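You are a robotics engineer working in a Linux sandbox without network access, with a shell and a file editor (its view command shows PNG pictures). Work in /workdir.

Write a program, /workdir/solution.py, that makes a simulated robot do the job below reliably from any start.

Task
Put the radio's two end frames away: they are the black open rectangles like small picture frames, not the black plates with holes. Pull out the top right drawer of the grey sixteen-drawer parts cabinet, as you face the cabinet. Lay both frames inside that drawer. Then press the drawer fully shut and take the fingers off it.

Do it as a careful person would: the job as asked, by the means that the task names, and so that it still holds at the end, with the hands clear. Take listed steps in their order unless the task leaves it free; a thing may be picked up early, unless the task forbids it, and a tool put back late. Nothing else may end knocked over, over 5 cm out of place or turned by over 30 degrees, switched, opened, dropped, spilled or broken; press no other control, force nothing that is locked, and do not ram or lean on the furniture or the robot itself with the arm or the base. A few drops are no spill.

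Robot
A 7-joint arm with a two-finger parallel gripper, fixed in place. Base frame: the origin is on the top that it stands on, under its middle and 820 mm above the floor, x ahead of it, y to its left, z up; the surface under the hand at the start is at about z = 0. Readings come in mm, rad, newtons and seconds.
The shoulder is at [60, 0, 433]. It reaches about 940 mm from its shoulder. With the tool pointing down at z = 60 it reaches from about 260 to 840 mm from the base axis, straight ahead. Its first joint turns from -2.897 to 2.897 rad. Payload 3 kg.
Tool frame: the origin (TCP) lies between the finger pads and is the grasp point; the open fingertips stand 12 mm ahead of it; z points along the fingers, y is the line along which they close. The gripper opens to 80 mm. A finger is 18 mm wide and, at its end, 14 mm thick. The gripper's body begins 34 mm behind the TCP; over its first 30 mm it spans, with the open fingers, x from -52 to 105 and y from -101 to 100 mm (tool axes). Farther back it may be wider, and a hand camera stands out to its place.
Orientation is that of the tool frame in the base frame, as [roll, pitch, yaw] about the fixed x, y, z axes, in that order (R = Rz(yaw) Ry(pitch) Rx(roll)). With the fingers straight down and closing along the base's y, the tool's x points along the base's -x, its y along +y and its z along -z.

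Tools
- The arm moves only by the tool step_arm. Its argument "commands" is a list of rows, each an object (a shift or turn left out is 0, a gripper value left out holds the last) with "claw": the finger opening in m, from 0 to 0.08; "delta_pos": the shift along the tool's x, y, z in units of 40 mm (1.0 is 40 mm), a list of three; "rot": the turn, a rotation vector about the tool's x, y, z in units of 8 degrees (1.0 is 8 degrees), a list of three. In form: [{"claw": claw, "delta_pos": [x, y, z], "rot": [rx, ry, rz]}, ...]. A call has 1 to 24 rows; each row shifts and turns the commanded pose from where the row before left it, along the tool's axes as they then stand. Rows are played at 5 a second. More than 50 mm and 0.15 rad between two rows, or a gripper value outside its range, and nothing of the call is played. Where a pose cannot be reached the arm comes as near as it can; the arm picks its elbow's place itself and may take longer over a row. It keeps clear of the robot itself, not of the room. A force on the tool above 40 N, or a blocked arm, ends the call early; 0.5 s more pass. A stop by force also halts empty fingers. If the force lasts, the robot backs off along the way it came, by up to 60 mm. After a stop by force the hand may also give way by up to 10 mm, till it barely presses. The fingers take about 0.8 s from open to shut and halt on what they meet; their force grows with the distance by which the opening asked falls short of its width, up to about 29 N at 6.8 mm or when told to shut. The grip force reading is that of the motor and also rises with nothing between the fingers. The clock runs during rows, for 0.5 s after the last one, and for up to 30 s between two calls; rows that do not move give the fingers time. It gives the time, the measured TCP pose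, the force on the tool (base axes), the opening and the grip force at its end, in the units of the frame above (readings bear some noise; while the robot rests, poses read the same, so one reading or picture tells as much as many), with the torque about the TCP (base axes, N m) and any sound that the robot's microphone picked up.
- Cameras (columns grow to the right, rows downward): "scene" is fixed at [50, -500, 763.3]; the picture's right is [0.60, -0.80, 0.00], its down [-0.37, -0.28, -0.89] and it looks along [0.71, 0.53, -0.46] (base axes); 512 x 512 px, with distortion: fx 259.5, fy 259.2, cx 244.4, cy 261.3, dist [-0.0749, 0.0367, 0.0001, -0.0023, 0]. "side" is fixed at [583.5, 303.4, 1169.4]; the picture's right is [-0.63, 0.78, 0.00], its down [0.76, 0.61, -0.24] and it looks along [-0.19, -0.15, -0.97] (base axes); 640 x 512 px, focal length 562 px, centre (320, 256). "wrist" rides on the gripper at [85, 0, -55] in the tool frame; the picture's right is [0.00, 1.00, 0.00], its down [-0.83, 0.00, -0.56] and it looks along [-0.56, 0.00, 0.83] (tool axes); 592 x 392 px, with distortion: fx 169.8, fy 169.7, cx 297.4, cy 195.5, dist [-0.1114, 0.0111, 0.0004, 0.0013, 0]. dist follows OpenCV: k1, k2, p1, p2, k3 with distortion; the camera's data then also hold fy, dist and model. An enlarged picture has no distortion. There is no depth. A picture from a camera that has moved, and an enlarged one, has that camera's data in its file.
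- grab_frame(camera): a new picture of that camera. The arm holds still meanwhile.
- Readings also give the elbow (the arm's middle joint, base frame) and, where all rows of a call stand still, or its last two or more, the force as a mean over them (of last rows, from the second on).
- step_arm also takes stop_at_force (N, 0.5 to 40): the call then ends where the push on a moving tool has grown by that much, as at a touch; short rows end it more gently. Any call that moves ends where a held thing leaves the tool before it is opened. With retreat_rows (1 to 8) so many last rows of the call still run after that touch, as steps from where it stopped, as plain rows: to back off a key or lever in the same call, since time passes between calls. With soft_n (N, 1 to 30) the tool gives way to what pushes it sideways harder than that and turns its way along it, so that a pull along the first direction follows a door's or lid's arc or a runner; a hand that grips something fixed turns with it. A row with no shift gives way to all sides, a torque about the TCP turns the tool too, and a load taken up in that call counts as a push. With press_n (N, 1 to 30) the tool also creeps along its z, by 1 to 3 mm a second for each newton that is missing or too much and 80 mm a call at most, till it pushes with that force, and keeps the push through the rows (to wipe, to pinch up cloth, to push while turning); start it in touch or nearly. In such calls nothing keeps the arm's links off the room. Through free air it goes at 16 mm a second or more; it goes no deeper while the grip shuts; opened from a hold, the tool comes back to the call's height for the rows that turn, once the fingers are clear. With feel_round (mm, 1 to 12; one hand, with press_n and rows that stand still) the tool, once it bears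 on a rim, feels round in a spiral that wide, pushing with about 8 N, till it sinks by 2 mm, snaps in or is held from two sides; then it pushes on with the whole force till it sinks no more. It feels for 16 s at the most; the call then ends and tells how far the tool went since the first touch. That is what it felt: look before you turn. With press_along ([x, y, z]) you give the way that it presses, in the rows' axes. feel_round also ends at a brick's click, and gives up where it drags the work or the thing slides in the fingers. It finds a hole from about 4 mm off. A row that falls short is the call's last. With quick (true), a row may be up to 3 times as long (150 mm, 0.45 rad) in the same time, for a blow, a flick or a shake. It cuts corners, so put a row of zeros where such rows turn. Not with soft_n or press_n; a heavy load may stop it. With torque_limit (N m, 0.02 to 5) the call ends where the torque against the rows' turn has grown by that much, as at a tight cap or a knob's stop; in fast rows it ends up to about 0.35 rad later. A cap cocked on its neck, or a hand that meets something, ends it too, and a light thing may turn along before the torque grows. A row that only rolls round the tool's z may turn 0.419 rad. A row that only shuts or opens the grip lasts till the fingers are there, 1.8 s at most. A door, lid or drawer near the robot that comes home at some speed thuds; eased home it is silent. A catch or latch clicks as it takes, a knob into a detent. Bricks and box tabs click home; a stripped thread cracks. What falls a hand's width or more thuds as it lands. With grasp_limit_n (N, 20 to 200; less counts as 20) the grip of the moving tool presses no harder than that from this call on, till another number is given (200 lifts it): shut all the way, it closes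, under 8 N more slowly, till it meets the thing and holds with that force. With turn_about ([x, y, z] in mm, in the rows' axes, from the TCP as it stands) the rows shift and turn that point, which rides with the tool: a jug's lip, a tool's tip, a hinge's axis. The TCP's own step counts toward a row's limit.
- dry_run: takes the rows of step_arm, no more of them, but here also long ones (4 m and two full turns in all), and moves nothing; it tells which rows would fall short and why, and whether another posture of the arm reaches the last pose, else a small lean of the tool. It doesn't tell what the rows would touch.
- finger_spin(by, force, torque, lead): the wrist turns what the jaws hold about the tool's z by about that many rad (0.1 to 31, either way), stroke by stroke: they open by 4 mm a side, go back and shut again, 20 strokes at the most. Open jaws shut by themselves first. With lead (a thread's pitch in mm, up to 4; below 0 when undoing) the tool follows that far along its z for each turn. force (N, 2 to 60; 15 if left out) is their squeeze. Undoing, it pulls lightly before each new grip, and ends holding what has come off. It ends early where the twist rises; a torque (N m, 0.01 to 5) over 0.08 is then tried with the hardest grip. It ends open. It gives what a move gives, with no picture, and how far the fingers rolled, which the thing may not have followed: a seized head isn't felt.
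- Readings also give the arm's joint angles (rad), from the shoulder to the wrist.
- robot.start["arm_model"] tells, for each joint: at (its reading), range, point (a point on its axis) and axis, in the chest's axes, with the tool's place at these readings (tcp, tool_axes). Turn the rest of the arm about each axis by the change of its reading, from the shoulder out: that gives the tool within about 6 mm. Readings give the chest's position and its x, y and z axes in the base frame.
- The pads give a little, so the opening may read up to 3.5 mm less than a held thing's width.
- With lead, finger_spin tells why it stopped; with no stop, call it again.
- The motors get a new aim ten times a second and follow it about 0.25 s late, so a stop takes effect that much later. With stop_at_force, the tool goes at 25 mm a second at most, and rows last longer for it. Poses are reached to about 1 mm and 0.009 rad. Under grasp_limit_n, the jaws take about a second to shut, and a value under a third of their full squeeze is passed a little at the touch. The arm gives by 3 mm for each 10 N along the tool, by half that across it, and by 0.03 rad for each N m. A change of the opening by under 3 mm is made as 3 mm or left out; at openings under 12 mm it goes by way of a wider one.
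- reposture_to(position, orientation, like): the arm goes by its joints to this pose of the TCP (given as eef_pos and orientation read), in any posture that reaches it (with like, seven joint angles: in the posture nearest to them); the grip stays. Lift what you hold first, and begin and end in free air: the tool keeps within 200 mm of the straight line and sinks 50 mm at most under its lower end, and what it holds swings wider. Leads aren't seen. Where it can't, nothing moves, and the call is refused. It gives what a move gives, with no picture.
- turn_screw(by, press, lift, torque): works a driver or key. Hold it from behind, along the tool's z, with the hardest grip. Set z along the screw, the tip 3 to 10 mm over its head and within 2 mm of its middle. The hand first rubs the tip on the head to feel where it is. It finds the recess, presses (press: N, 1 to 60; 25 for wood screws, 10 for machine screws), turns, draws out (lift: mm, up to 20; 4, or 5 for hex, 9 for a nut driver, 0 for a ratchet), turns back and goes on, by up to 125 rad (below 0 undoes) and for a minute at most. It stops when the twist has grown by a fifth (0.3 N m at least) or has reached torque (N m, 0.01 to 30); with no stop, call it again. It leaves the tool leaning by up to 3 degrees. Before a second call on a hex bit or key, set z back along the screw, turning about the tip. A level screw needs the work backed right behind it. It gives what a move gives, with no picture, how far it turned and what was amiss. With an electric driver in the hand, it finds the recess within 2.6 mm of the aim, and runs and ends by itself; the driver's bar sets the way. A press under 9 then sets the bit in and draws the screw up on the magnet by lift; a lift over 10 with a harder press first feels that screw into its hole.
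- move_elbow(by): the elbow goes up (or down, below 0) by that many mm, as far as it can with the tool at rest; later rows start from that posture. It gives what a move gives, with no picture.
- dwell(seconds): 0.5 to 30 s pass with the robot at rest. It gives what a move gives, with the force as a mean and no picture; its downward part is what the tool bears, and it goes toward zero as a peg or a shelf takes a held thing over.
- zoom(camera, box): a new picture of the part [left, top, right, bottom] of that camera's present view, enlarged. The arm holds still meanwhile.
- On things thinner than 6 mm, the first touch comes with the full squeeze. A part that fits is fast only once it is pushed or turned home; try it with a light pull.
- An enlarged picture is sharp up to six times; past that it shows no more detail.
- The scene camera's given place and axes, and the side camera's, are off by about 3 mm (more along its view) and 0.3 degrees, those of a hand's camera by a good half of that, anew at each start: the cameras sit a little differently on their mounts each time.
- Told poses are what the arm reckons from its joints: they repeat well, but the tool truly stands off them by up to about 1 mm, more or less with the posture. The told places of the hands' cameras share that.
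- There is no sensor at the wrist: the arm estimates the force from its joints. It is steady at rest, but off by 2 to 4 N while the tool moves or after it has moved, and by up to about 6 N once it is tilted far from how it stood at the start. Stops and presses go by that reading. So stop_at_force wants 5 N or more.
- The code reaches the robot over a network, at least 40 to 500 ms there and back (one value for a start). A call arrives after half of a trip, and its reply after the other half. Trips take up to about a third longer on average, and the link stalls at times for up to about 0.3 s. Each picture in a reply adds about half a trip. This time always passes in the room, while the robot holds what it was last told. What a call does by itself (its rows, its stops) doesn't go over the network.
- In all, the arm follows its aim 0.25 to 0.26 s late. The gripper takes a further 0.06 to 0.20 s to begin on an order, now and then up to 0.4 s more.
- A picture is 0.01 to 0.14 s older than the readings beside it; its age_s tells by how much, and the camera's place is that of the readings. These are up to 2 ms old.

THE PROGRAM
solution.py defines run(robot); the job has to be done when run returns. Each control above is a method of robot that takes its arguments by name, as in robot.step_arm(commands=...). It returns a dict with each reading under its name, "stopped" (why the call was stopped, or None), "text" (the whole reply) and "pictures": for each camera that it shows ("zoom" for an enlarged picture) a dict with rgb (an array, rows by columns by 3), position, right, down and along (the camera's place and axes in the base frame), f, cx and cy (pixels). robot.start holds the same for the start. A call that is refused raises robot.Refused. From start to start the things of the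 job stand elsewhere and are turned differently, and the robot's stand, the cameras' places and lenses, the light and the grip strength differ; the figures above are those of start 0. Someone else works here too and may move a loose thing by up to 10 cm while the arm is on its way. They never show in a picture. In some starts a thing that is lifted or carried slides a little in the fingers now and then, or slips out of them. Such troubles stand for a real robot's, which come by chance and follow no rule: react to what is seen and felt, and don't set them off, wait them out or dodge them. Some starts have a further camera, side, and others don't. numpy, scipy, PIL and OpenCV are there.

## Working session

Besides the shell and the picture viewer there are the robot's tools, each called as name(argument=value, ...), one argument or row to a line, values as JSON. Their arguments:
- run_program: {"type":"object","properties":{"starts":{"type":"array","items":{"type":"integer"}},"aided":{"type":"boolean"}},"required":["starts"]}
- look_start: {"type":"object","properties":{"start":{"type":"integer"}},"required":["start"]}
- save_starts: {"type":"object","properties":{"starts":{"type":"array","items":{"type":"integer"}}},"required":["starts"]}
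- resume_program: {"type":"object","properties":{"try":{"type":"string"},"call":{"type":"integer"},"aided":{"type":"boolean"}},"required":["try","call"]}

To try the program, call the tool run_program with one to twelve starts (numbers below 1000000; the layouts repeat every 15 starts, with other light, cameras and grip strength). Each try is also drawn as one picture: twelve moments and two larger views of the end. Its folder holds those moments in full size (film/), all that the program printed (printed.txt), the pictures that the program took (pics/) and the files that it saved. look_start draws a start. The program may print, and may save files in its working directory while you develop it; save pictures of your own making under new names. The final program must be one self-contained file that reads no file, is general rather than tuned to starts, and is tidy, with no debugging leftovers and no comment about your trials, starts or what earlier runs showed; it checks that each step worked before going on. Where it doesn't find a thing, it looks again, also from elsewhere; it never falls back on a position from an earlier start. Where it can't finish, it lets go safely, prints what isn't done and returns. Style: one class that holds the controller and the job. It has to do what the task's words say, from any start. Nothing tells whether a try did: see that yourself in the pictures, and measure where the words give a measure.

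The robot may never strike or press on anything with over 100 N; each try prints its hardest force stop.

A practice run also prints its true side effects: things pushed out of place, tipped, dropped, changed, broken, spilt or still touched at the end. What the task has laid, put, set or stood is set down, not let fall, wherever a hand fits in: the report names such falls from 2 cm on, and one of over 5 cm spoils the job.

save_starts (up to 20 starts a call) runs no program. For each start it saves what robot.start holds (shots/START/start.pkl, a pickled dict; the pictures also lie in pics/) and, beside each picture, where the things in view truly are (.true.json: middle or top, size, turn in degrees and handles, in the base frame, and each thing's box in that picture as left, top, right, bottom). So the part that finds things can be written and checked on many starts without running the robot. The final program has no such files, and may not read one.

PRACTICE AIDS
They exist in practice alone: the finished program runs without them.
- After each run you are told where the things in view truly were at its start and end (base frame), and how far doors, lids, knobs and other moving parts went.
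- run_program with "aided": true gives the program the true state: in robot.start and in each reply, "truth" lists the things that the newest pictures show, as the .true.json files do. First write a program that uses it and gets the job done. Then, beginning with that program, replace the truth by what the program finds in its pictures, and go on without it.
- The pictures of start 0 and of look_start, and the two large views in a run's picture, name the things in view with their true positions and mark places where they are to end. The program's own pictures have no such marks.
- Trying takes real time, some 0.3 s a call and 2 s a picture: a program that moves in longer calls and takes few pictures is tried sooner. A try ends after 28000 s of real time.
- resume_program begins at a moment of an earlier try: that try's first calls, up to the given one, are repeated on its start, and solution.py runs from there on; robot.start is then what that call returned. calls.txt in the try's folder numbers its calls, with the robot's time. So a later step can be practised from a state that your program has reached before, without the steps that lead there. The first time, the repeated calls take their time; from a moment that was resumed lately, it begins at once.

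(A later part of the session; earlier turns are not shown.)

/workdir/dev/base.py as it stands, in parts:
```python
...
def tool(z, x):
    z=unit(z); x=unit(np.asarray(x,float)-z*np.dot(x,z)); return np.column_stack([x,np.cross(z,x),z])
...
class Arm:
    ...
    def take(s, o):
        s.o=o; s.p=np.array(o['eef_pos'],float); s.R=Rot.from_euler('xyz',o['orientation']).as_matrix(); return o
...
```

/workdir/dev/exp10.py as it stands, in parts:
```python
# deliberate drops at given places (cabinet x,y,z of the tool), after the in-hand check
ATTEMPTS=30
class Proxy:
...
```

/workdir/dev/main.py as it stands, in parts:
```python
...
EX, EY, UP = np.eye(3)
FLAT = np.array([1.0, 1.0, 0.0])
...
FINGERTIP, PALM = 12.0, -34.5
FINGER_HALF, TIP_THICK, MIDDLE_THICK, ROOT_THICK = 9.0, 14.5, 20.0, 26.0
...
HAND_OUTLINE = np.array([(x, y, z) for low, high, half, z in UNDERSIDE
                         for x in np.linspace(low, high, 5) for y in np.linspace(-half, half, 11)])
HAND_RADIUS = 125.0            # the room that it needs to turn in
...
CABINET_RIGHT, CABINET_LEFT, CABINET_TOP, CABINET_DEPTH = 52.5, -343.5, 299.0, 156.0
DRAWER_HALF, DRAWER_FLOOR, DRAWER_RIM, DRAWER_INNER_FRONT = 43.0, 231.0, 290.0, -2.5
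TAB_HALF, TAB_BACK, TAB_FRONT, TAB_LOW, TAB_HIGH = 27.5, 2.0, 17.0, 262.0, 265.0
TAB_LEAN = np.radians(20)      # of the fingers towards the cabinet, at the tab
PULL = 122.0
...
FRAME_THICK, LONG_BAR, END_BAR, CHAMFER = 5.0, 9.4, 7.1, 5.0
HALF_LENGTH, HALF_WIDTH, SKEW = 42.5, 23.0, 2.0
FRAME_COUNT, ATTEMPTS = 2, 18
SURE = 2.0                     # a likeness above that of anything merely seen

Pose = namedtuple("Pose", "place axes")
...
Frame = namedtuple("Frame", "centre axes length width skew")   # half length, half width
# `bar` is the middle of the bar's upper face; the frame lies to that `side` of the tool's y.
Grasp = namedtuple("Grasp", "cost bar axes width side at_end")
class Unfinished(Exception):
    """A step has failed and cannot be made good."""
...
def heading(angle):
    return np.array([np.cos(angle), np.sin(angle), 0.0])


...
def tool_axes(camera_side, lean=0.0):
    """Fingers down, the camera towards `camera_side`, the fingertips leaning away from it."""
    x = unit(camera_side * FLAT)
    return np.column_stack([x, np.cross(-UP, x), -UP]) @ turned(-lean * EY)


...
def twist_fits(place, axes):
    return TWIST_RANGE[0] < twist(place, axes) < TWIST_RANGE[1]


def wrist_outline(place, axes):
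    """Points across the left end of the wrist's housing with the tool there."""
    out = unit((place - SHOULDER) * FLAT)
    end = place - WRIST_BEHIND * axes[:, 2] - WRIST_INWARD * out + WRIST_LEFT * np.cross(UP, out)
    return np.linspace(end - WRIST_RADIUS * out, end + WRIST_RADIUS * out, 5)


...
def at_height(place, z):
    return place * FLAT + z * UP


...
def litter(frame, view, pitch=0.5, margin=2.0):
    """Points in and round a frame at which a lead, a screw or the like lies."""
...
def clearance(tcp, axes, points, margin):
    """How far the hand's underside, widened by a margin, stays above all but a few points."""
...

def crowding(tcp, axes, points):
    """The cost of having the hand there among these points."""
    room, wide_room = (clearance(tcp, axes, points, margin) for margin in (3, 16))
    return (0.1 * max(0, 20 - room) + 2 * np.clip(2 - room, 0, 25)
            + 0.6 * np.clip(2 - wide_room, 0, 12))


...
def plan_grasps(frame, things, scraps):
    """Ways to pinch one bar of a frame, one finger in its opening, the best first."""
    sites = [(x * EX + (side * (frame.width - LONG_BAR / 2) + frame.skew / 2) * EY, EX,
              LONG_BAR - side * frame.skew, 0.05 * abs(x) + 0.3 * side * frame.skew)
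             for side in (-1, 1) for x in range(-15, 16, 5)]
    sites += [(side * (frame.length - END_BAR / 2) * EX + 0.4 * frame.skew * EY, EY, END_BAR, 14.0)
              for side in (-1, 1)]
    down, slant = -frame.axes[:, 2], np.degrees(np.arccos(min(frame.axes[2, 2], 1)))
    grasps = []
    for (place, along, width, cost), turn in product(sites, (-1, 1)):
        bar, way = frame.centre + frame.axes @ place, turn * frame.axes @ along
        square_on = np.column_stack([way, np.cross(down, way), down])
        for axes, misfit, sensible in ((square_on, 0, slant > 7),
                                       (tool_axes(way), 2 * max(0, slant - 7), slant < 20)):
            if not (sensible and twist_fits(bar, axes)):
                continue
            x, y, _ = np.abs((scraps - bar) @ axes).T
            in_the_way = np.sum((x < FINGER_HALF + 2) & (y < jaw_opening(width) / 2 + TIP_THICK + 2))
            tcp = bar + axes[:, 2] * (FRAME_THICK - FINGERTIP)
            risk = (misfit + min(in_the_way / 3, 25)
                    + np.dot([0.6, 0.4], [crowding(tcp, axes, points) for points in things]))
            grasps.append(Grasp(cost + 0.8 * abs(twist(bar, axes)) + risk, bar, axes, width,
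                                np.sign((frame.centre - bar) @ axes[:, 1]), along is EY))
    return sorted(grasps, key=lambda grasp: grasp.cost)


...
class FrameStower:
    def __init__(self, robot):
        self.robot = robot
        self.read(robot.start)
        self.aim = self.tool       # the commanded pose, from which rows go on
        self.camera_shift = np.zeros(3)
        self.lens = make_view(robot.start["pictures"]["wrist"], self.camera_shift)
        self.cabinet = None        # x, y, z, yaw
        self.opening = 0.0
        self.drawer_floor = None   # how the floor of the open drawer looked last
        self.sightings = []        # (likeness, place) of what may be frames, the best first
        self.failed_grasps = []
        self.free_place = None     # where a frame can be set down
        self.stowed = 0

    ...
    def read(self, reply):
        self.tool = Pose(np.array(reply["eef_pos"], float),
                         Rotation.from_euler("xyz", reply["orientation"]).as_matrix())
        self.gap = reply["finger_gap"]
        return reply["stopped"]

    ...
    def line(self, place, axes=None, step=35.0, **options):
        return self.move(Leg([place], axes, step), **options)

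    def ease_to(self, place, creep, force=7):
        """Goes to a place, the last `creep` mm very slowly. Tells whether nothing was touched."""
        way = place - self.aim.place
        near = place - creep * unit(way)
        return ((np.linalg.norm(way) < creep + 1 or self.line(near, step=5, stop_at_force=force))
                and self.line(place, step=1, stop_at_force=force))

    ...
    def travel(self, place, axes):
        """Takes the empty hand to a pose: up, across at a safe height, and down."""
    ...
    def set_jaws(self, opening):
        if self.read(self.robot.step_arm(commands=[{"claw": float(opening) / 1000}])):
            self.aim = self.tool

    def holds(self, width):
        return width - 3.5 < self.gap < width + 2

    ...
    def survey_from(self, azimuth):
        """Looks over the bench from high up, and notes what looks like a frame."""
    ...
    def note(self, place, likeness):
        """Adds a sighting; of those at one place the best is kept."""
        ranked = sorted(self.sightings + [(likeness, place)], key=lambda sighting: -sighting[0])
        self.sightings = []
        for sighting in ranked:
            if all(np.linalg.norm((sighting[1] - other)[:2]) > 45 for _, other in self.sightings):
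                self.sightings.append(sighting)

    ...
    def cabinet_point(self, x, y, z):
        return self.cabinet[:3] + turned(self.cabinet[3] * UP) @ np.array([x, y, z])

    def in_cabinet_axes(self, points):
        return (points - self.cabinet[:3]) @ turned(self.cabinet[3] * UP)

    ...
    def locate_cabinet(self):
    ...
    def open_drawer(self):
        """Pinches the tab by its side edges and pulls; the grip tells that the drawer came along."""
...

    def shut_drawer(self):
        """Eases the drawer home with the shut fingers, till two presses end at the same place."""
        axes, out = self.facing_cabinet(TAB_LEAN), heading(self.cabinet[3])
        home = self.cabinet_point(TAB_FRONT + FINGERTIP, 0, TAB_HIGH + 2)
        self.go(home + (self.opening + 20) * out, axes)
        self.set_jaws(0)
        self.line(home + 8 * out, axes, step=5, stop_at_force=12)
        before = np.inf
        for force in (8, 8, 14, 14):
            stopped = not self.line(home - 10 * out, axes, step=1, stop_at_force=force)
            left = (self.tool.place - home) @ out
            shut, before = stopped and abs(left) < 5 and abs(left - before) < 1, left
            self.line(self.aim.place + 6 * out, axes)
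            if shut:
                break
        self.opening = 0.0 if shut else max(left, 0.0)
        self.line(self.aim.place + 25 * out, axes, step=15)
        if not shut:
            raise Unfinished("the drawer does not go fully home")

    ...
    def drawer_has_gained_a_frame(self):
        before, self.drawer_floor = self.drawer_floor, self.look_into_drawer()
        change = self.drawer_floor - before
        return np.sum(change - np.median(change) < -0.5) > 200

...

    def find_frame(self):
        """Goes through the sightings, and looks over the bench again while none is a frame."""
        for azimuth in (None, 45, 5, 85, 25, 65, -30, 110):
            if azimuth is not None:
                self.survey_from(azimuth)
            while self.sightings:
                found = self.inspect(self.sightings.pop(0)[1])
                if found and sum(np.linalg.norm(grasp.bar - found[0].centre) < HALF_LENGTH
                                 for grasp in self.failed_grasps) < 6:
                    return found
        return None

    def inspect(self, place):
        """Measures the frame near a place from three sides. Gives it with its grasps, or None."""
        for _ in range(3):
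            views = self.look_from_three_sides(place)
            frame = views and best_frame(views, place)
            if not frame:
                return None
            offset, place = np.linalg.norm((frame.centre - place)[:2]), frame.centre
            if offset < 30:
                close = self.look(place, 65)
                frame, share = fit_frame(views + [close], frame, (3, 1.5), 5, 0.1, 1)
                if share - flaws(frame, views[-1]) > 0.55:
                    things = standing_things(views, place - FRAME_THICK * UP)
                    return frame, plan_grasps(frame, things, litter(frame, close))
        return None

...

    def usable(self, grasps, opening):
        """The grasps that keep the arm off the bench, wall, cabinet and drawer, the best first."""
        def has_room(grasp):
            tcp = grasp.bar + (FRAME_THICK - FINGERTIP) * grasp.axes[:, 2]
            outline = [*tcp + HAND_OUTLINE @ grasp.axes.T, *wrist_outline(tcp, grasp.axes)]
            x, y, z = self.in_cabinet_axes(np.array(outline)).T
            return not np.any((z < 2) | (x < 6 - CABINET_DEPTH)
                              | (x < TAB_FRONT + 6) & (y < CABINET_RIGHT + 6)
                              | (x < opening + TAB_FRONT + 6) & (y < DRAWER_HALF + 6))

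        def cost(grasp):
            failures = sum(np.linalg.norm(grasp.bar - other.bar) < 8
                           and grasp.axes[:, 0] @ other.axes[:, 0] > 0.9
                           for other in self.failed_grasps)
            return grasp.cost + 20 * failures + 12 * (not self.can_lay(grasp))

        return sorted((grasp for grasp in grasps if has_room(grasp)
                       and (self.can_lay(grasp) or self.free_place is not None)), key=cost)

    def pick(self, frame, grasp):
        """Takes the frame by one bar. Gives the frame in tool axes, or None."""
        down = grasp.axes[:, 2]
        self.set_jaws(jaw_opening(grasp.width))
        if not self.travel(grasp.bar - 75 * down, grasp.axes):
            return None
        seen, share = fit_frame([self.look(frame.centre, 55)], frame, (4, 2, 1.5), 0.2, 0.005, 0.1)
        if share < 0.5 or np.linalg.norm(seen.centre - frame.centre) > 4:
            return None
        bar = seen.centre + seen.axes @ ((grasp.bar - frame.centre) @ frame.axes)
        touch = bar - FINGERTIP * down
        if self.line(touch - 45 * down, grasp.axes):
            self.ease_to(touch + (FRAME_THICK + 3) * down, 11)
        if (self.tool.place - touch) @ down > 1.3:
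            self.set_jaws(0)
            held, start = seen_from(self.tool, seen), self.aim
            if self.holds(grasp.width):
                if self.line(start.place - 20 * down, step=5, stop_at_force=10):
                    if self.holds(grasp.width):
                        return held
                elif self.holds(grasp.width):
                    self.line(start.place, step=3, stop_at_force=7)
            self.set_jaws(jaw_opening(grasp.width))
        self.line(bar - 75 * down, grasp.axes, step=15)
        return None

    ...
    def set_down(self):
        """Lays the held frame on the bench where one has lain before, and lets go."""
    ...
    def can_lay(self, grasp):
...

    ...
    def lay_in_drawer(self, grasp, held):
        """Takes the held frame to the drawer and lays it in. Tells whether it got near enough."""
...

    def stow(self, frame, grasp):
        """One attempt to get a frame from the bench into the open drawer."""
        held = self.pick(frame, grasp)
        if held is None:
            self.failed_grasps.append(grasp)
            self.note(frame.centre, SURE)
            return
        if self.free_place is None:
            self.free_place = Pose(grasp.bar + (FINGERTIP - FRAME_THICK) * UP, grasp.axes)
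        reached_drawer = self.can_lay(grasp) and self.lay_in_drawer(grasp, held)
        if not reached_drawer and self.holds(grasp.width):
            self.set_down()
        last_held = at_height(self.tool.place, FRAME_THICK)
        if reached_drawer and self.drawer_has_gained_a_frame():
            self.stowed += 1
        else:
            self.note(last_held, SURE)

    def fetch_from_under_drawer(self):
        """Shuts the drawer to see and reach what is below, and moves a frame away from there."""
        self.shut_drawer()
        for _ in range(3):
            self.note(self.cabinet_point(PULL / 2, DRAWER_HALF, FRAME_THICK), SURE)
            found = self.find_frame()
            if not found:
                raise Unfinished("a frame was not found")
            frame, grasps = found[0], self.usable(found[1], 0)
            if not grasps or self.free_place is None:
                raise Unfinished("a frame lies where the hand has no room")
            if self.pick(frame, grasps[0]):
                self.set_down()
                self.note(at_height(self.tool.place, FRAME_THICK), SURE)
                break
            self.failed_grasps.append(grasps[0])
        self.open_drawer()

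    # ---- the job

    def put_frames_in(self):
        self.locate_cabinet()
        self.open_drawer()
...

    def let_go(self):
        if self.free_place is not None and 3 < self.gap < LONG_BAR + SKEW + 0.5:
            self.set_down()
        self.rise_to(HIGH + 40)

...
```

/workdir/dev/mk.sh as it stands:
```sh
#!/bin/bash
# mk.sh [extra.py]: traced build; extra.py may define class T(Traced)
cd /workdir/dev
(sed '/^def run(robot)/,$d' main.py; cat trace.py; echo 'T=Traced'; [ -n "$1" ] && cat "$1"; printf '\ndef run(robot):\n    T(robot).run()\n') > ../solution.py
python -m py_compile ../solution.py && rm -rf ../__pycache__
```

```bash
cd /workdir; cp dev/main.py dev/main_v4.py; python - <<'EOF'
p='dev/main.py'; s=open(p).read()
def rep(a,b,n=1):
    global s
    assert s.count(a)==n,(a,s.count(a)); s=s.replace(a,b)
def between(a,b,new):
    global s
    i=s.index(a); j=s.index(b,i); s=s[:i]+new+s[j:]
rep('''FRAME_COUNT, ATTEMPTS = 2, 18
''','''FRAME_COUNT, ATTEMPTS = 2, 20
SLIDE = 65.0                   # how far one is drawn out of a corner at a time
RISKY = 40.0                   # the cost of a grasp with which the hand is likely to meet something
''')
rep('''# `bar` is the middle''','''Find = namedtuple("Find", "frame things scraps")                # with what stands and lies round it
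# `bar` is the middle''')
rep('''def crowding(tcp, axes, points):
    """The cost of having the hand there among these points."""
    room, wide_room = (clearance(tcp, axes, points, margin) for margin in (3, 16))
    return (0.1 * max(0, 20 - room) + 2 * np.clip(2 - room, 0, 25)
            + 0.6 * np.clip(2 - wide_room, 0, 12))
''','''def crowding(tcp, axes, things):
    """The cost of having the hand there among the things that stand on the bench."""
    cost = 0
    for trust, points in zip((0.6, 0.4), things):
        room, wide_room = (clearance(tcp, axes, points, margin) for margin in (3, 16))
        cost += trust * (0.1 * max(0, 20 - room) + 2 * np.clip(2 - room, 0, 25)
                         + 0.6 * np.clip(2 - wide_room, 0, 12))
    return cost
''')
rep('''            risk = (misfit + min(in_the_way / 3, 25)
                    + np.dot([0.6, 0.4], [crowding(tcp, axes, points) for points in things]))
''','''            risk = misfit + min(in_the_way / 3, 25) + crowding(tcp, axes, things)
''')
rep('''    return sorted(grasps, key=lambda grasp: grasp.cost)
''','''    return grasps


def corner_touches(frame):
    """Poses that set the shut fingertips on a corner of a frame, upright or leaning."""
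    for x, y, yaw, lean in product((-1, 1), (-1, 1), range(0, 360, 15), (0, TAB_LEAN)):
        corner = frame.centre + frame.axes @ [x * (frame.length - 4), y * (frame.width - 4), 0]
        axes = tool_axes(heading(np.radians(yaw)), lean)
        yield Pose(corner - axes @ [FINGER_HALF * (lean > 0), 0, FINGERTIP], axes)
''')
rep('''one finger in its opening, the best first."""''','''one finger in its opening."""''')
rep('''        self.failed_grasps = []
''','''        self.failed_grasps = []
        self.slid_from = []
''')
between('''    def find_frame(self):''','''    def inspect(self''','''    def failures_at(self, frame):
        return sum(np.linalg.norm(grasp.bar - frame.centre) < HALF_LENGTH
                   for grasp in self.failed_grasps)

    def find_frame(self):
        """Goes through the sightings, and looks over the bench again while none is a frame."""
        for azimuth in (None, 45, 5, 85, 25, 65, -30, 110):
            if azimuth is not None:
                self.survey_from(azimuth)
            while self.sightings:
                find = self.inspect(self.sightings.pop(0)[1])
                if find and self.failures_at(find.frame) < 6:
                    return find
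        return None

''')
rep('''Gives it with its grasps, or None."""''','''Gives a Find, or None."""''')
rep('''return frame, plan_grasps(frame, things, litter(frame, close))''','''return Find(frame, things, litter(frame, close))''')
between('''    def usable(self''','''    def pick(self''','''    def has_room(self, tcp, axes):
        """Whether hand and wrist keep off the bench, the wall, the cabinet and its drawer there."""
        outline = [*tcp + HAND_OUTLINE @ axes.T, *wrist_outline(tcp, axes)]
        x, y, z = self.in_cabinet_axes(np.array(outline)).T
        return twist_fits(tcp, axes) and not np.any(
            (z < 2) | (x < 6 - CABINET_DEPTH) | (x < TAB_FRONT + 6) & (y < CABINET_RIGHT + 6)
            | (x < self.opening + TAB_FRONT + 6) & (y < DRAWER_HALF + 6))

    def best_grasp(self, find):
        """The least risky grasp that has room, or None; one that failed before counts against it."""
        def cost(grasp):
            failures = sum(np.linalg.norm(grasp.bar - other.bar) < 8
                           and grasp.axes[:, 0] @ other.axes[:, 0] > 0.9
                           for other in self.failed_grasps)
            return grasp.cost + 20 * failures + 12 * (not self.can_lay(grasp))

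        return min((grasp for grasp in plan_grasps(*find)
                    if self.has_room(grasp.bar + (FRAME_THICK - FINGERTIP) * grasp.axes[:, 2], grasp.axes)
                    and (self.can_lay(grasp) or self.free_place is not None)), key=cost, default=None)

    def ways_out(self, frame, points):
        """Shifts that take a frame away from wall, cabinet and tall things, with their costs."""
        tall = points[points[:, 2] > FINGERTIP - PALM - 5]
        for angle in np.radians(range(0, 360, 20)):
            shift = SLIDE * heading(angle)
            x, y, _ = self.in_cabinet_axes(frame.centre + shift)
            room = min(HAND_RADIUS, x + CABINET_DEPTH,
                       np.hypot(max(x - self.opening, 0), max(y - CABINET_RIGHT, 0)),
                       *np.linalg.norm((tall - frame.centre - shift)[:, :2], axis=1) + 30)
            inside = [np.all(np.abs((points - frame.centre - t * shift) @ frame.axes)[:, :2]
                             < [frame.length, frame.width], axis=1) for t in (0, 0.35, 0.7, 1)]
            swept = np.sum(np.any(inside[1:], axis=0) & ~inside[0])
            yield (HAND_RADIUS - room) / 3 + min(swept / 8, 30), shift

    def slide_clear(self, find, limit):
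        """Draws a frame out of a tight place by one corner, if that costs less than `limit`."""
        frame, things, _ = find
        tries = sum(np.linalg.norm(place - frame.centre) < 25 for place in self.slid_from)
        plans = [(cost + max(crowding(touch.place + t * shift, touch.axes, things) for t in (0, 0.5, 1)),
                  touch, shift)
                 for cost, shift in sorted(self.ways_out(frame, things[0]), key=lambda way: way[0])[tries:3]
                 for touch in corner_touches(frame)
                 if self.has_room(*touch) and self.has_room(touch.place + shift, touch.axes)]
        cost, touch, shift = min(plans, key=lambda plan: plan[0], default=(np.inf, None, None))
        if cost >= limit:
            return False
        self.slid_from.append(frame.centre)
        self.set_jaws(0)
        if self.travel(touch.place + 75 * UP, touch.axes):
            self.ease_to(touch.place - 4 * UP, 9)
            if abs(self.tool.place[2] - touch.place[2] + 0.5) < 3:
                self.line(self.aim.place + shift, step=5, press_n=6, stop_at_force=18,
                          press_along=(-UP @ touch.axes).tolist())
            self.line(self.aim.place + 75 * UP, step=15)
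        self.note(frame.centre + (self.tool.place - touch.place) * FLAT, SURE)
        return True

''')
between('''    def stow(self''','''    def let_go(self''','''    def stow(self, frame, grasp):
        """One attempt to get a frame into the drawer, or else to where it is easier to take."""
        held = self.pick(frame, grasp)
        if held is None:
            self.failed_grasps.append(grasp)
            self.note(frame.centre, SURE)
            return
        if self.free_place is None:
            self.free_place = Pose(grasp.bar + (FINGERTIP - FRAME_THICK) * UP, grasp.axes)
        reached_drawer = self.opening > 0 and self.can_lay(grasp) and self.lay_in_drawer(grasp, held)
        if not reached_drawer and self.holds(grasp.width):
            self.set_down()
        last_held = at_height(self.tool.place, FRAME_THICK)
        if reached_drawer and self.drawer_has_gained_a_frame():
            self.stowed += 1
        else:
            self.note(last_held, SURE)
        if self.opening == 0:
            self.open_drawer()

    # ---- the job

    def advance(self):
        """Does the next thing that gets a frame nearer to lying in the drawer."""
        find = self.find_frame()
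        grasp = find and self.best_grasp(find)
        risk = grasp.cost + 14 * self.failures_at(find.frame) if grasp else np.inf
        if find and risk > RISKY and self.slide_clear(find, min(risk, 2 * RISKY)):
            return
        if grasp:
            self.stow(find.frame, grasp)
        elif self.opening > 0:
            self.shut_drawer()   # to see and reach what lies under it
            self.note(find.frame.centre if find else self.cabinet_point(PULL / 2, 0, FRAME_THICK), SURE)
        else:
            raise Unfinished("a frame lies where the hand has no room" if find else "a frame was not found")

    def put_frames_in(self):
        self.locate_cabinet()
        self.open_drawer()
        for _ in range(ATTEMPTS):
            self.advance()
            if self.stowed == FRAME_COUNT:
                return
        raise Unfinished("a frame could not be picked up and kept hold of")

''')
open(p,'w').write(s)
t=open('dev/trace.py').read()
t=t.replace('''    def fetch_from_under_drawer(self):
        self.p('FETCH'); super().fetch_from_under_drawer()
''','''    def shut_drawer(self):
        if self.stowed<2: self.p('SHUT')
        super().shut_drawer()
    def slide_clear(self,find,limit):
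        r=super().slide_clear(find,limit)
        self.p('\\nslide',limit,r,np.round(self.in_cabinet_axes(self.tool.place)).astype(int).tolist() if r else '',round(np.degrees(np.arccos(min(1,-self.tool.axes[2,2])))) if r else ''); return r
''')
open('dev/trace.py','w').write(t)
EOF
cat > dev/exp14.py <<'EOF'
# lays frames at awkward places (cabinet x, y, frame yaw) instead of in the drawer
exec_marker=0
EOF
rm dev/exp14.py; sed -i 's/^DROPS=.*/DROPS=[[(56,170,322),(56,140,322),(56,100,322),(56,75,322)]]/; s/^ATTEMPTS=30/ATTEMPTS=24/' dev/exp10.py; dev/mk.sh exp10.py
```

```text
(no output)
```

run_program(
  starts=[97,4,3],
  aided=true,
)

```text
start 97: the program ran to its end; ended at 446 s after 303 calls; force stops 0; side effects: end frame was dropped, not set down; end frame was dropped, not set down; picture: runs/034_start97/film.png
truly, at the start (base frame, mm): top right parts cabinet drawer middle [212.0, 728.0, 248.0], slid to 0.0 (shut 0.0, open 125.0); end frame middle [406.0, 185.0, 4.0], turned -42.0 degrees; end frame middle [474.0, 330.0, 5.0], turned -143.0 degrees
truly, at the end (base frame, mm): top right parts cabinet drawer middle [212.0, 728.0, 248.0], slid to -0.0 (shut 0.0, open 125.0); end frame middle [345.0, 597.0, 4.0], turned 142.0 degrees; end frame middle [298.0, 681.0, 5.0], turned -138.0 degrees; second right parts cabinet drawer middle [212.0, 728.0, 175.0], slid to 0.0 (shut 0.0, open 125.0); top third parts cabinet drawer middle [143.0, 797.0, 248.0], slid to 0.0 (shut 0.0, open 125.0); second third parts cabinet drawer middle [143.0, 797.0, 175.0], slid to 0.0 (shut 0.0, open 125.0); third right parts cabinet drawer middle [212.0, 728.0, 102.0], slid to 0.0 (shut 0.0, open 125.0); top second parts cabinet drawer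 middle [75.0, 865.0, 248.0], slid to 0.0 (shut 0.0, open 125.0); charger's contact lid middle [208.0, 540.0, 67.0], turned to 0.0 degrees (shut 0.0, open 110.0); third third parts cabinet drawer middle [143.0, 797.0, 102.0], slid to 0.0 (shut 0.0, open 125.0); second second parts cabinet drawer middle [75.0, 865.0, 175.0], slid to 0.0 (shut 0.0, open 125.0); bottom right parts cabinet drawer middle [212.0, 728.0, 29.0], slid to 0.0 (shut 0.0, open 125.0); AA cell charger middle [199.0, 532.0, 31.0], turned -45.0 degrees; cell charger cord middle [328.0, 517.0, 12.0]; cell charger plug middle [443.0, 528.0, 36.0], turned -45.0 degrees; bottom third parts cabinet drawer middle [143.0, 797.0, 29.0], slid to 0.0 (shut 0.0, open 125.0)
truly, parts that move: top right parts cabinet drawer slides from 0 (shut) to 125 (open) mm: 0 at the start, 0 to 122.6 on the way, -0 at the end; clear screw box lid turns from 0 (shut) to 175 (open) degrees: 95 at the start, 95 to 95 on the way, 95 at the end; top third parts cabinet drawer slides from 0 (shut) to 125 (open) mm: 0 at the start, 0 to 0 on the way, 0 at the end; top second parts cabinet drawer slides from 0 (shut) to 125 (open) mm: 0 at the start, 0 to 0 on the way, 0 at the end; second third parts cabinet drawer slides from 0 (shut) to 125 (open) mm: 0 at the start, 0 to 0 on the way, 0 at the end; second right parts cabinet drawer slides from 0 (shut) to 125 (open) mm: 0 at the start, 0 to 0 on the way, 0 at the end; second second parts cabinet drawer slides from 0 (shut) to 125 (open) mm: 0 at the start, 0 to 0 on the way, 0 at the end; top left parts cabinet drawer slides from 0 (shut) to 125 (open) mm: 0 at the start, 0 to 0 on the way, 0 at the end
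got [174, 522, 6] 0  | 
pick c1 w11 t0 8.7  | hand 1.00 0.8 0.4  | DROP 56 170 322 | got [34, 286, 9] 5  | 
pick c17 w7 t0 4.4  | hand 1.00 2.7 6.3  | DROP 56 140 322 | got [-74, 186, 5] 1  | 
slide 80.0 True [-63, 229, 131] 20 | got [-73, 186, 8] 3  | 
slide 80.0 True [-61, 230, 129] 20 | got [-74, 186, 5] 1  | 
slide 80.0 True [-62, 230, 130] 20 | got [-74, 186, 6] 1  | 
slide 80.0 False   | 
pick c101 w7 t0 FAIL z53.4 NOLAY | got [-75, 185, 0] 1 [([-73, 187, 5], 179), ([24, 467, 6], 4)] | 
slide 80.0 False   | 
pick c101 w7 t0 FAIL z53.4 NOLAY | got [-74, 185, 3] 1  | 
slide 80.0 False   | 
pick c98 w7 t0 FAIL z53.5 NOLAY | got [-74, 186, 5] 1  | 
slide 80.0 False   | 
pick c101 w7 t0 FAIL z53.3 NOLAY | got [-74, 186, 5] 1  | 
slide 80.0 False   | 
pick c101 w7 t0 FAIL z53.4 NOLAY | got [-74, 186, 5] 2  | 
slide 80.0 False   | 
pick c101 w7 t0 FAIL z53.3 NOLAY | got [-75, 185, 2] 1 [([-73, 187, 5], 179), ([24, 467, 6], 4)] | got [23, 467, 8] 4  | 
pick c0 w11 t0 5.2  | hand 0.88 3.8 1.8  | DROP 56 100 322 | got [-74, 186, 5] 2  | NONE [201, 276, 51] [([-73, 187, 5], 179), ([-99, 94, 6], 175)] | got [-100, 94, 6] 6  | 
slide 80.0 False   | SHUT | got [-100, 94, 5] 4  | 
slide 80.0 False   | Stopped: a frame lies where the hand has no room.
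Not done: 2 of the end frames not laid in the drawer.
wrist (55, [-63.0, 230.0, 151.0], -0.11) |

start 4: the program ran to its end; ended at 607 s after 359 calls; force stops 0; side effects: end frame was dropped, not set down; end frame was dropped, not set down; picture: runs/034_start4/film.png
truly, at the start (base frame, mm): top right parts cabinet drawer middle [665.0, 364.0, 248.0], slid to 0.0 (shut 0.0, open 125.0); end frame middle [418.0, -156.0, 4.0], turned -87.0 degrees; end frame middle [574.0, -115.0, 4.0], turned 80.0 degrees; red toroid core middle [639.0, 464.0, 235.0], turned -80.0 degrees; top third parts cabinet drawer middle [665.0, 461.0, 248.0], slid to 0.0 (shut 0.0, open 125.0); second right parts cabinet drawer middle [665.0, 364.0, 175.0], slid to 0.0 (shut 0.0, open 125.0)
truly, at the end (base frame, mm): top right parts cabinet drawer middle [665.0, 364.0, 248.0], slid to -0.0 (shut 0.0, open 125.0); end frame middle [646.0, 349.0, 237.0], turned -1.0 degrees; end frame middle [655.0, 378.0, 233.0], turned -179.0 degrees; red toroid core middle [610.0, 453.0, 235.0], turned -77.0 degrees; red toroid core middle [639.0, 464.0, 235.0], turned -80.0 degrees; top third parts cabinet drawer middle [665.0, 461.0, 248.0], slid to 0.0 (shut 0.0, open 125.0); red toroid core middle [667.0, 461.0, 235.0], turned -81.0 degrees; second right parts cabinet drawer middle [665.0, 364.0, 175.0], slid to 0.0 (shut 0.0, open 125.0); spare control knob middle [612.0, 462.0, 165.0], turned -98.0 degrees; second third parts cabinet drawer middle [665.0, 461.0, 175.0], slid to 0.0 (shut 0.0, open 125.0); top second parts cabinet drawer middle [665.0, 558.0, 248.0], slid to 0.0 (shut 0.0, open 125.0); hexagon coax adapter middle [611.0, 360.0, 91.0],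 turned -102.0 degrees; third right parts cabinet drawer middle [665.0, 364.0, 102.0], slid to 0.0 (shut 0.0, open 125.0); second second parts cabinet drawer middle [665.0, 558.0, 175.0], slid to 0.0 (shut 0.0, open 125.0); white power resistor middle [611.0, 473.0, 89.0], turned -108.0 degrees; third third parts cabinet drawer middle [665.0, 461.0, 102.0], slid to 0.0 (shut 0.0, open 125.0)
truly, parts that move: top right parts cabinet drawer slides from 0 (shut) to 125 (open) mm: 0 at the start, 0 to 122.5 on the way, -0 at the end; top third parts cabinet drawer slides from 0 (shut) to 125 (open) mm: 0 at the start, 0 to 0 on the way, 0 at the end; second right parts cabinet drawer slides from 0 (shut) to 125 (open) mm: 0 at the start, 0 to 0 on the way, 0 at the end; top second parts cabinet drawer slides from 0 (shut) to 125 (open) mm: 0 at the start, 0 to 0 on the way, 0 at the end; second third parts cabinet drawer slides from 0 (shut) to 125 (open) mm: 0 at the start, 0 to 0 on the way, 0 at the end; second second parts cabinet drawer slides from 0 (shut) to 125 (open) mm: 0 at the start, 0 to 0 on the way, 0 at the end; top left parts cabinet drawer slides from 0 (shut) to 125 (open) mm: 0 at the start, 0 to 0 on the way, 0 at the end; charger's contact lid turns from 0 (shut) to 110 (open) degrees: -0 at the start, -0 to -0 on the way, -0 at the end
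got [174, 521, 5] 1  | 
pick c1 w11 t0 8.9  | hand 0.95 0.1 2.1  | DROP 56 170 322 | got [61, 269, 21] 24  | z 247.5 | 
pick c3 w7 t24 3.9  | hand 0.97 0.3 2.3  | DROP 56 140 322 | got [183, 68, 4] 3  | 
slide 80.0 True [230, 110, 93] 20 | got [247, 69, 6] 3  | 
pick c0 w12 t0 6.9  | hand 0.94 2.0 1.4  | DROP 56 100 322 | NONE [57, 101, 6] [([58, -58, 4], 0), ([20, 478, 6], 5)] | got [19, 480, 8] 3  | 
pick c28 w7 t0 8.4  | hand 1.00 0.3 0.2  | DROP 56 75 322 | got [11, 216, 10] 8  | 
pick c1 w11 t0 5.1  | hand 0.96 1.4 5.2  | z 256.6 | dark 2131 | NONE [403, -54, 51] [([58, -58, 4], 0)] | NONE [55, -58, 5] [([58, -58, 4], 0)] | NONE [55, -57, 5] [([58, -58, 4], 0)] | NONE [93, -46, 50] [([58, -58, 4], 0)] | NONE [64, -45, 27] [([58, -58, 4], 0)] | NONE [54, -59, 5] [([58, -58, 4], 0)] | SHUT | got [56, -57, 6] 1  | 
slide 80.0 True [154, -84, 91] 0 | got [116, -57, 6] 1  | 
pick c13 w7 t0 7.1  | got [134, 533, 6] 1  | 
pick c0 w11 t0 7.0  | hand 0.89 0.9 3.0  | z 256.0 | dark 1798 | wrist (47, [7.0, 217.0, 150.0], 0.48) |

start 3: the program ran to its end; ended at 536 s after 306 calls; force stops 1, the hardest at 40 N; side effects: end frame was dropped, not set down; picture: runs/034_start3/film.png
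truly, at the start (base frame, mm): top right parts cabinet drawer middle [141.0, 799.0, 248.0], slid to 0.0 (shut 0.0, open 125.0); end frame middle [335.0, 256.0, 4.0], turned -42.0 degrees; end frame middle [375.0, 475.0, 3.0], turned 152.0 degrees
truly, at the end (base frame, mm): top right parts cabinet drawer middle [141.0, 799.0, 248.0], slid to -0.0 (shut 0.0, open 125.0); end frame middle [184.0, 684.0, 3.0], turned -151.0 degrees; end frame middle [375.0, 475.0, 3.0], turned 152.0 degrees; second right parts cabinet drawer middle [141.0, 799.0, 175.0], slid to 0.0 (shut 0.0, open 125.0); top third parts cabinet drawer middle [73.0, 867.0, 248.0], slid to 0.0 (shut 0.0, open 125.0); second third parts cabinet drawer middle [73.0, 867.0, 175.0], slid to 0.0 (shut 0.0, open 125.0); third right parts cabinet drawer middle [141.0, 799.0, 102.0], slid to 0.0 (shut 0.0, open 125.0); charger's contact lid middle [136.0, 609.0, 67.0], turned to 0.1 degrees (shut 0.0, open 110.0); top second parts cabinet drawer middle [4.0, 936.0, 248.0], slid to 0.0 (shut 0.0, open 125.0); third third parts cabinet drawer middle [73.0, 867.0, 102.0], slid to 0.0 (shut 0.0, open 125.0); second second parts cabinet drawer middle [4.0, 936.0, 175.0], slid to 0.0 (shut 0.0, open 125.0); bottom right parts cabinet drawer middle [141.0, 799.0, 29.0], slid to 0.0 (shut 0.0, open 125.0); AA cell charger middle [128.0, 601.0, 31.0], turned -44.0 degrees; cell charger plug middle [372.0, 599.0, 36.0], turned -45.0 degrees; cell charger cord middle [256.0, 587.0, 12.0]; bottom third parts cabinet drawer middle [73.0, 867.0, 29.0], slid to 0.0 (shut 0.0, open 125.0)
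truly, parts that move: top right parts cabinet drawer slides from 0 (shut) to 125 (open) mm: 0 at the start, 0 to 122.6 on the way, -0 at the end; top third parts cabinet drawer slides from 0 (shut) to 125 (open) mm: 0 at the start, 0 to 0 on the way, 0 at the end; top second parts cabinet drawer slides from 0 (shut) to 125 (open) mm: 0 at the start, 0 to 0 on the way, 0 at the end; second third parts cabinet drawer slides from 0 (shut) to 125 (open) mm: 0 at the start, 0 to 0 on the way, 0 at the end; second right parts cabinet drawer slides from 0 (shut) to 125 (open) mm: 0 at the start, 0 to 0 on the way, 0 at the end; second second parts cabinet drawer slides from 0 (shut) to 125 (open) mm: 0 at the start, 0 to 0 on the way, 0 at the end; top left parts cabinet drawer slides from 0 (shut) to 125 (open) mm: 0 at the start, 0 to 0 on the way, 0 at the end; third third parts cabinet drawer slides from 0 (shut) to 125 (open) mm: 0 at the start, 0 to 0 on the way, 0 at the end
got [173, 521, 7] 0  | 
pick c0 w11 t0 7.1  | hand 0.87 0.8 4.0  | DROP 56 170 322 | got [42, 279, 8] 6  | 
pick c16 w11 t0 FAIL z36.3  | got [42, 280, 9] 6  | 
pick c18 w7 t0 4.3  | hand 1.00 2.4 5.1  | DROP 56 140 322 | got [-18, 252, 9] 5  | 
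pick c22 w7 t0 5.7  | hand 1.00 3.2 4.3  | DROP 56 100 322 | got [75, 24, 5] 2  | 
slide 80.0 False   | SHUT | got [75, 24, 4] 2  | 
pick c10 w7 t0 8.9  | got [134, 514, 6] 2  | STOP 364.1 [380, 291, 13] stopped in row 1: the force on the tool passed its limit at 40 N (the  | 
pick c1 w11 t0 FAIL z12.2  | got [134, 514, 6] 2  | 
pick c1 w11 t0 6.6  | hand 0.96 2.3 2.6  | DROP 56 75 322 | got [-21, 109, 6] 3  | 
slide 80.0 True [21, 114, 129] 20 | got [-21, 109, 4] 3  | 
slide 80.0 True [23, 114, 116] 20 | got [-21, 110, 4] 3  | 
slide 80.0 True [23, 114, 117] 20 | got [-21, 110, 4] 2  | 
slide 80.0 False   | SHUT | got [-21, 109, 5] 2  | 
slide 80.0 False   | Stopped: a frame lies where the hand has no room.
Not done: 2 of the end frames not laid in the drawer.
wrist (13, [23.0, 115.0, 41.0], 0.5) |
```

```bash
cd /workdir; ls; ls dev; wc -l dev/main.py solution.py; cat dev/mk.sh
```

```text
dev
pics
runs
shots
solution.py
start0
base.py
ds.py
ds1.pkl
exp1.py
exp10.py
exp12.py
exp13.py
exp2.py
exp3.py
exp4.py
exp5.py
exp6.py
exp7.py
exp8.py
exp9.py
geo.py
ld.py
m.png
m_scene.png
m_side.png
m_wrist.png
main.py
main_v1.py
main_v2.py
main_v3.py
main_v4.py
mk.sh
mont.py
st.pkl
sv.pkl
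t1.py
t10.py
t11.py
t12.py
t13.py
t14.py
t15.py
t16.py
t16b.py
t17.py
t18.py
t19.py
t2.py
t20.py
t21.py
t22.py
t23.py
t24.py
t25.py
t26.py
t3.py
t4.py
t5.py
t6.py
t7.py
t8.py
t9.py
trace.py
v1.py
v2.py
v3.py
wm.py
  1143 dev/main.py
  1255 solution.py
  2398 total
#!/bin/bash
# mk.sh [extra.py]: traced build; extra.py may define class T(Traced)
cd /workdir/dev
(sed '/^def run(robot)/,$d' main.py; cat trace.py; echo 'T=Traced'; [ -n "$1" ] && cat "$1"; printf '\ndef run(robot):\n    T(robot).run()\n') > ../solution.py
python -m py_compile ../solution.py && rm -rf ../__pycache__
```

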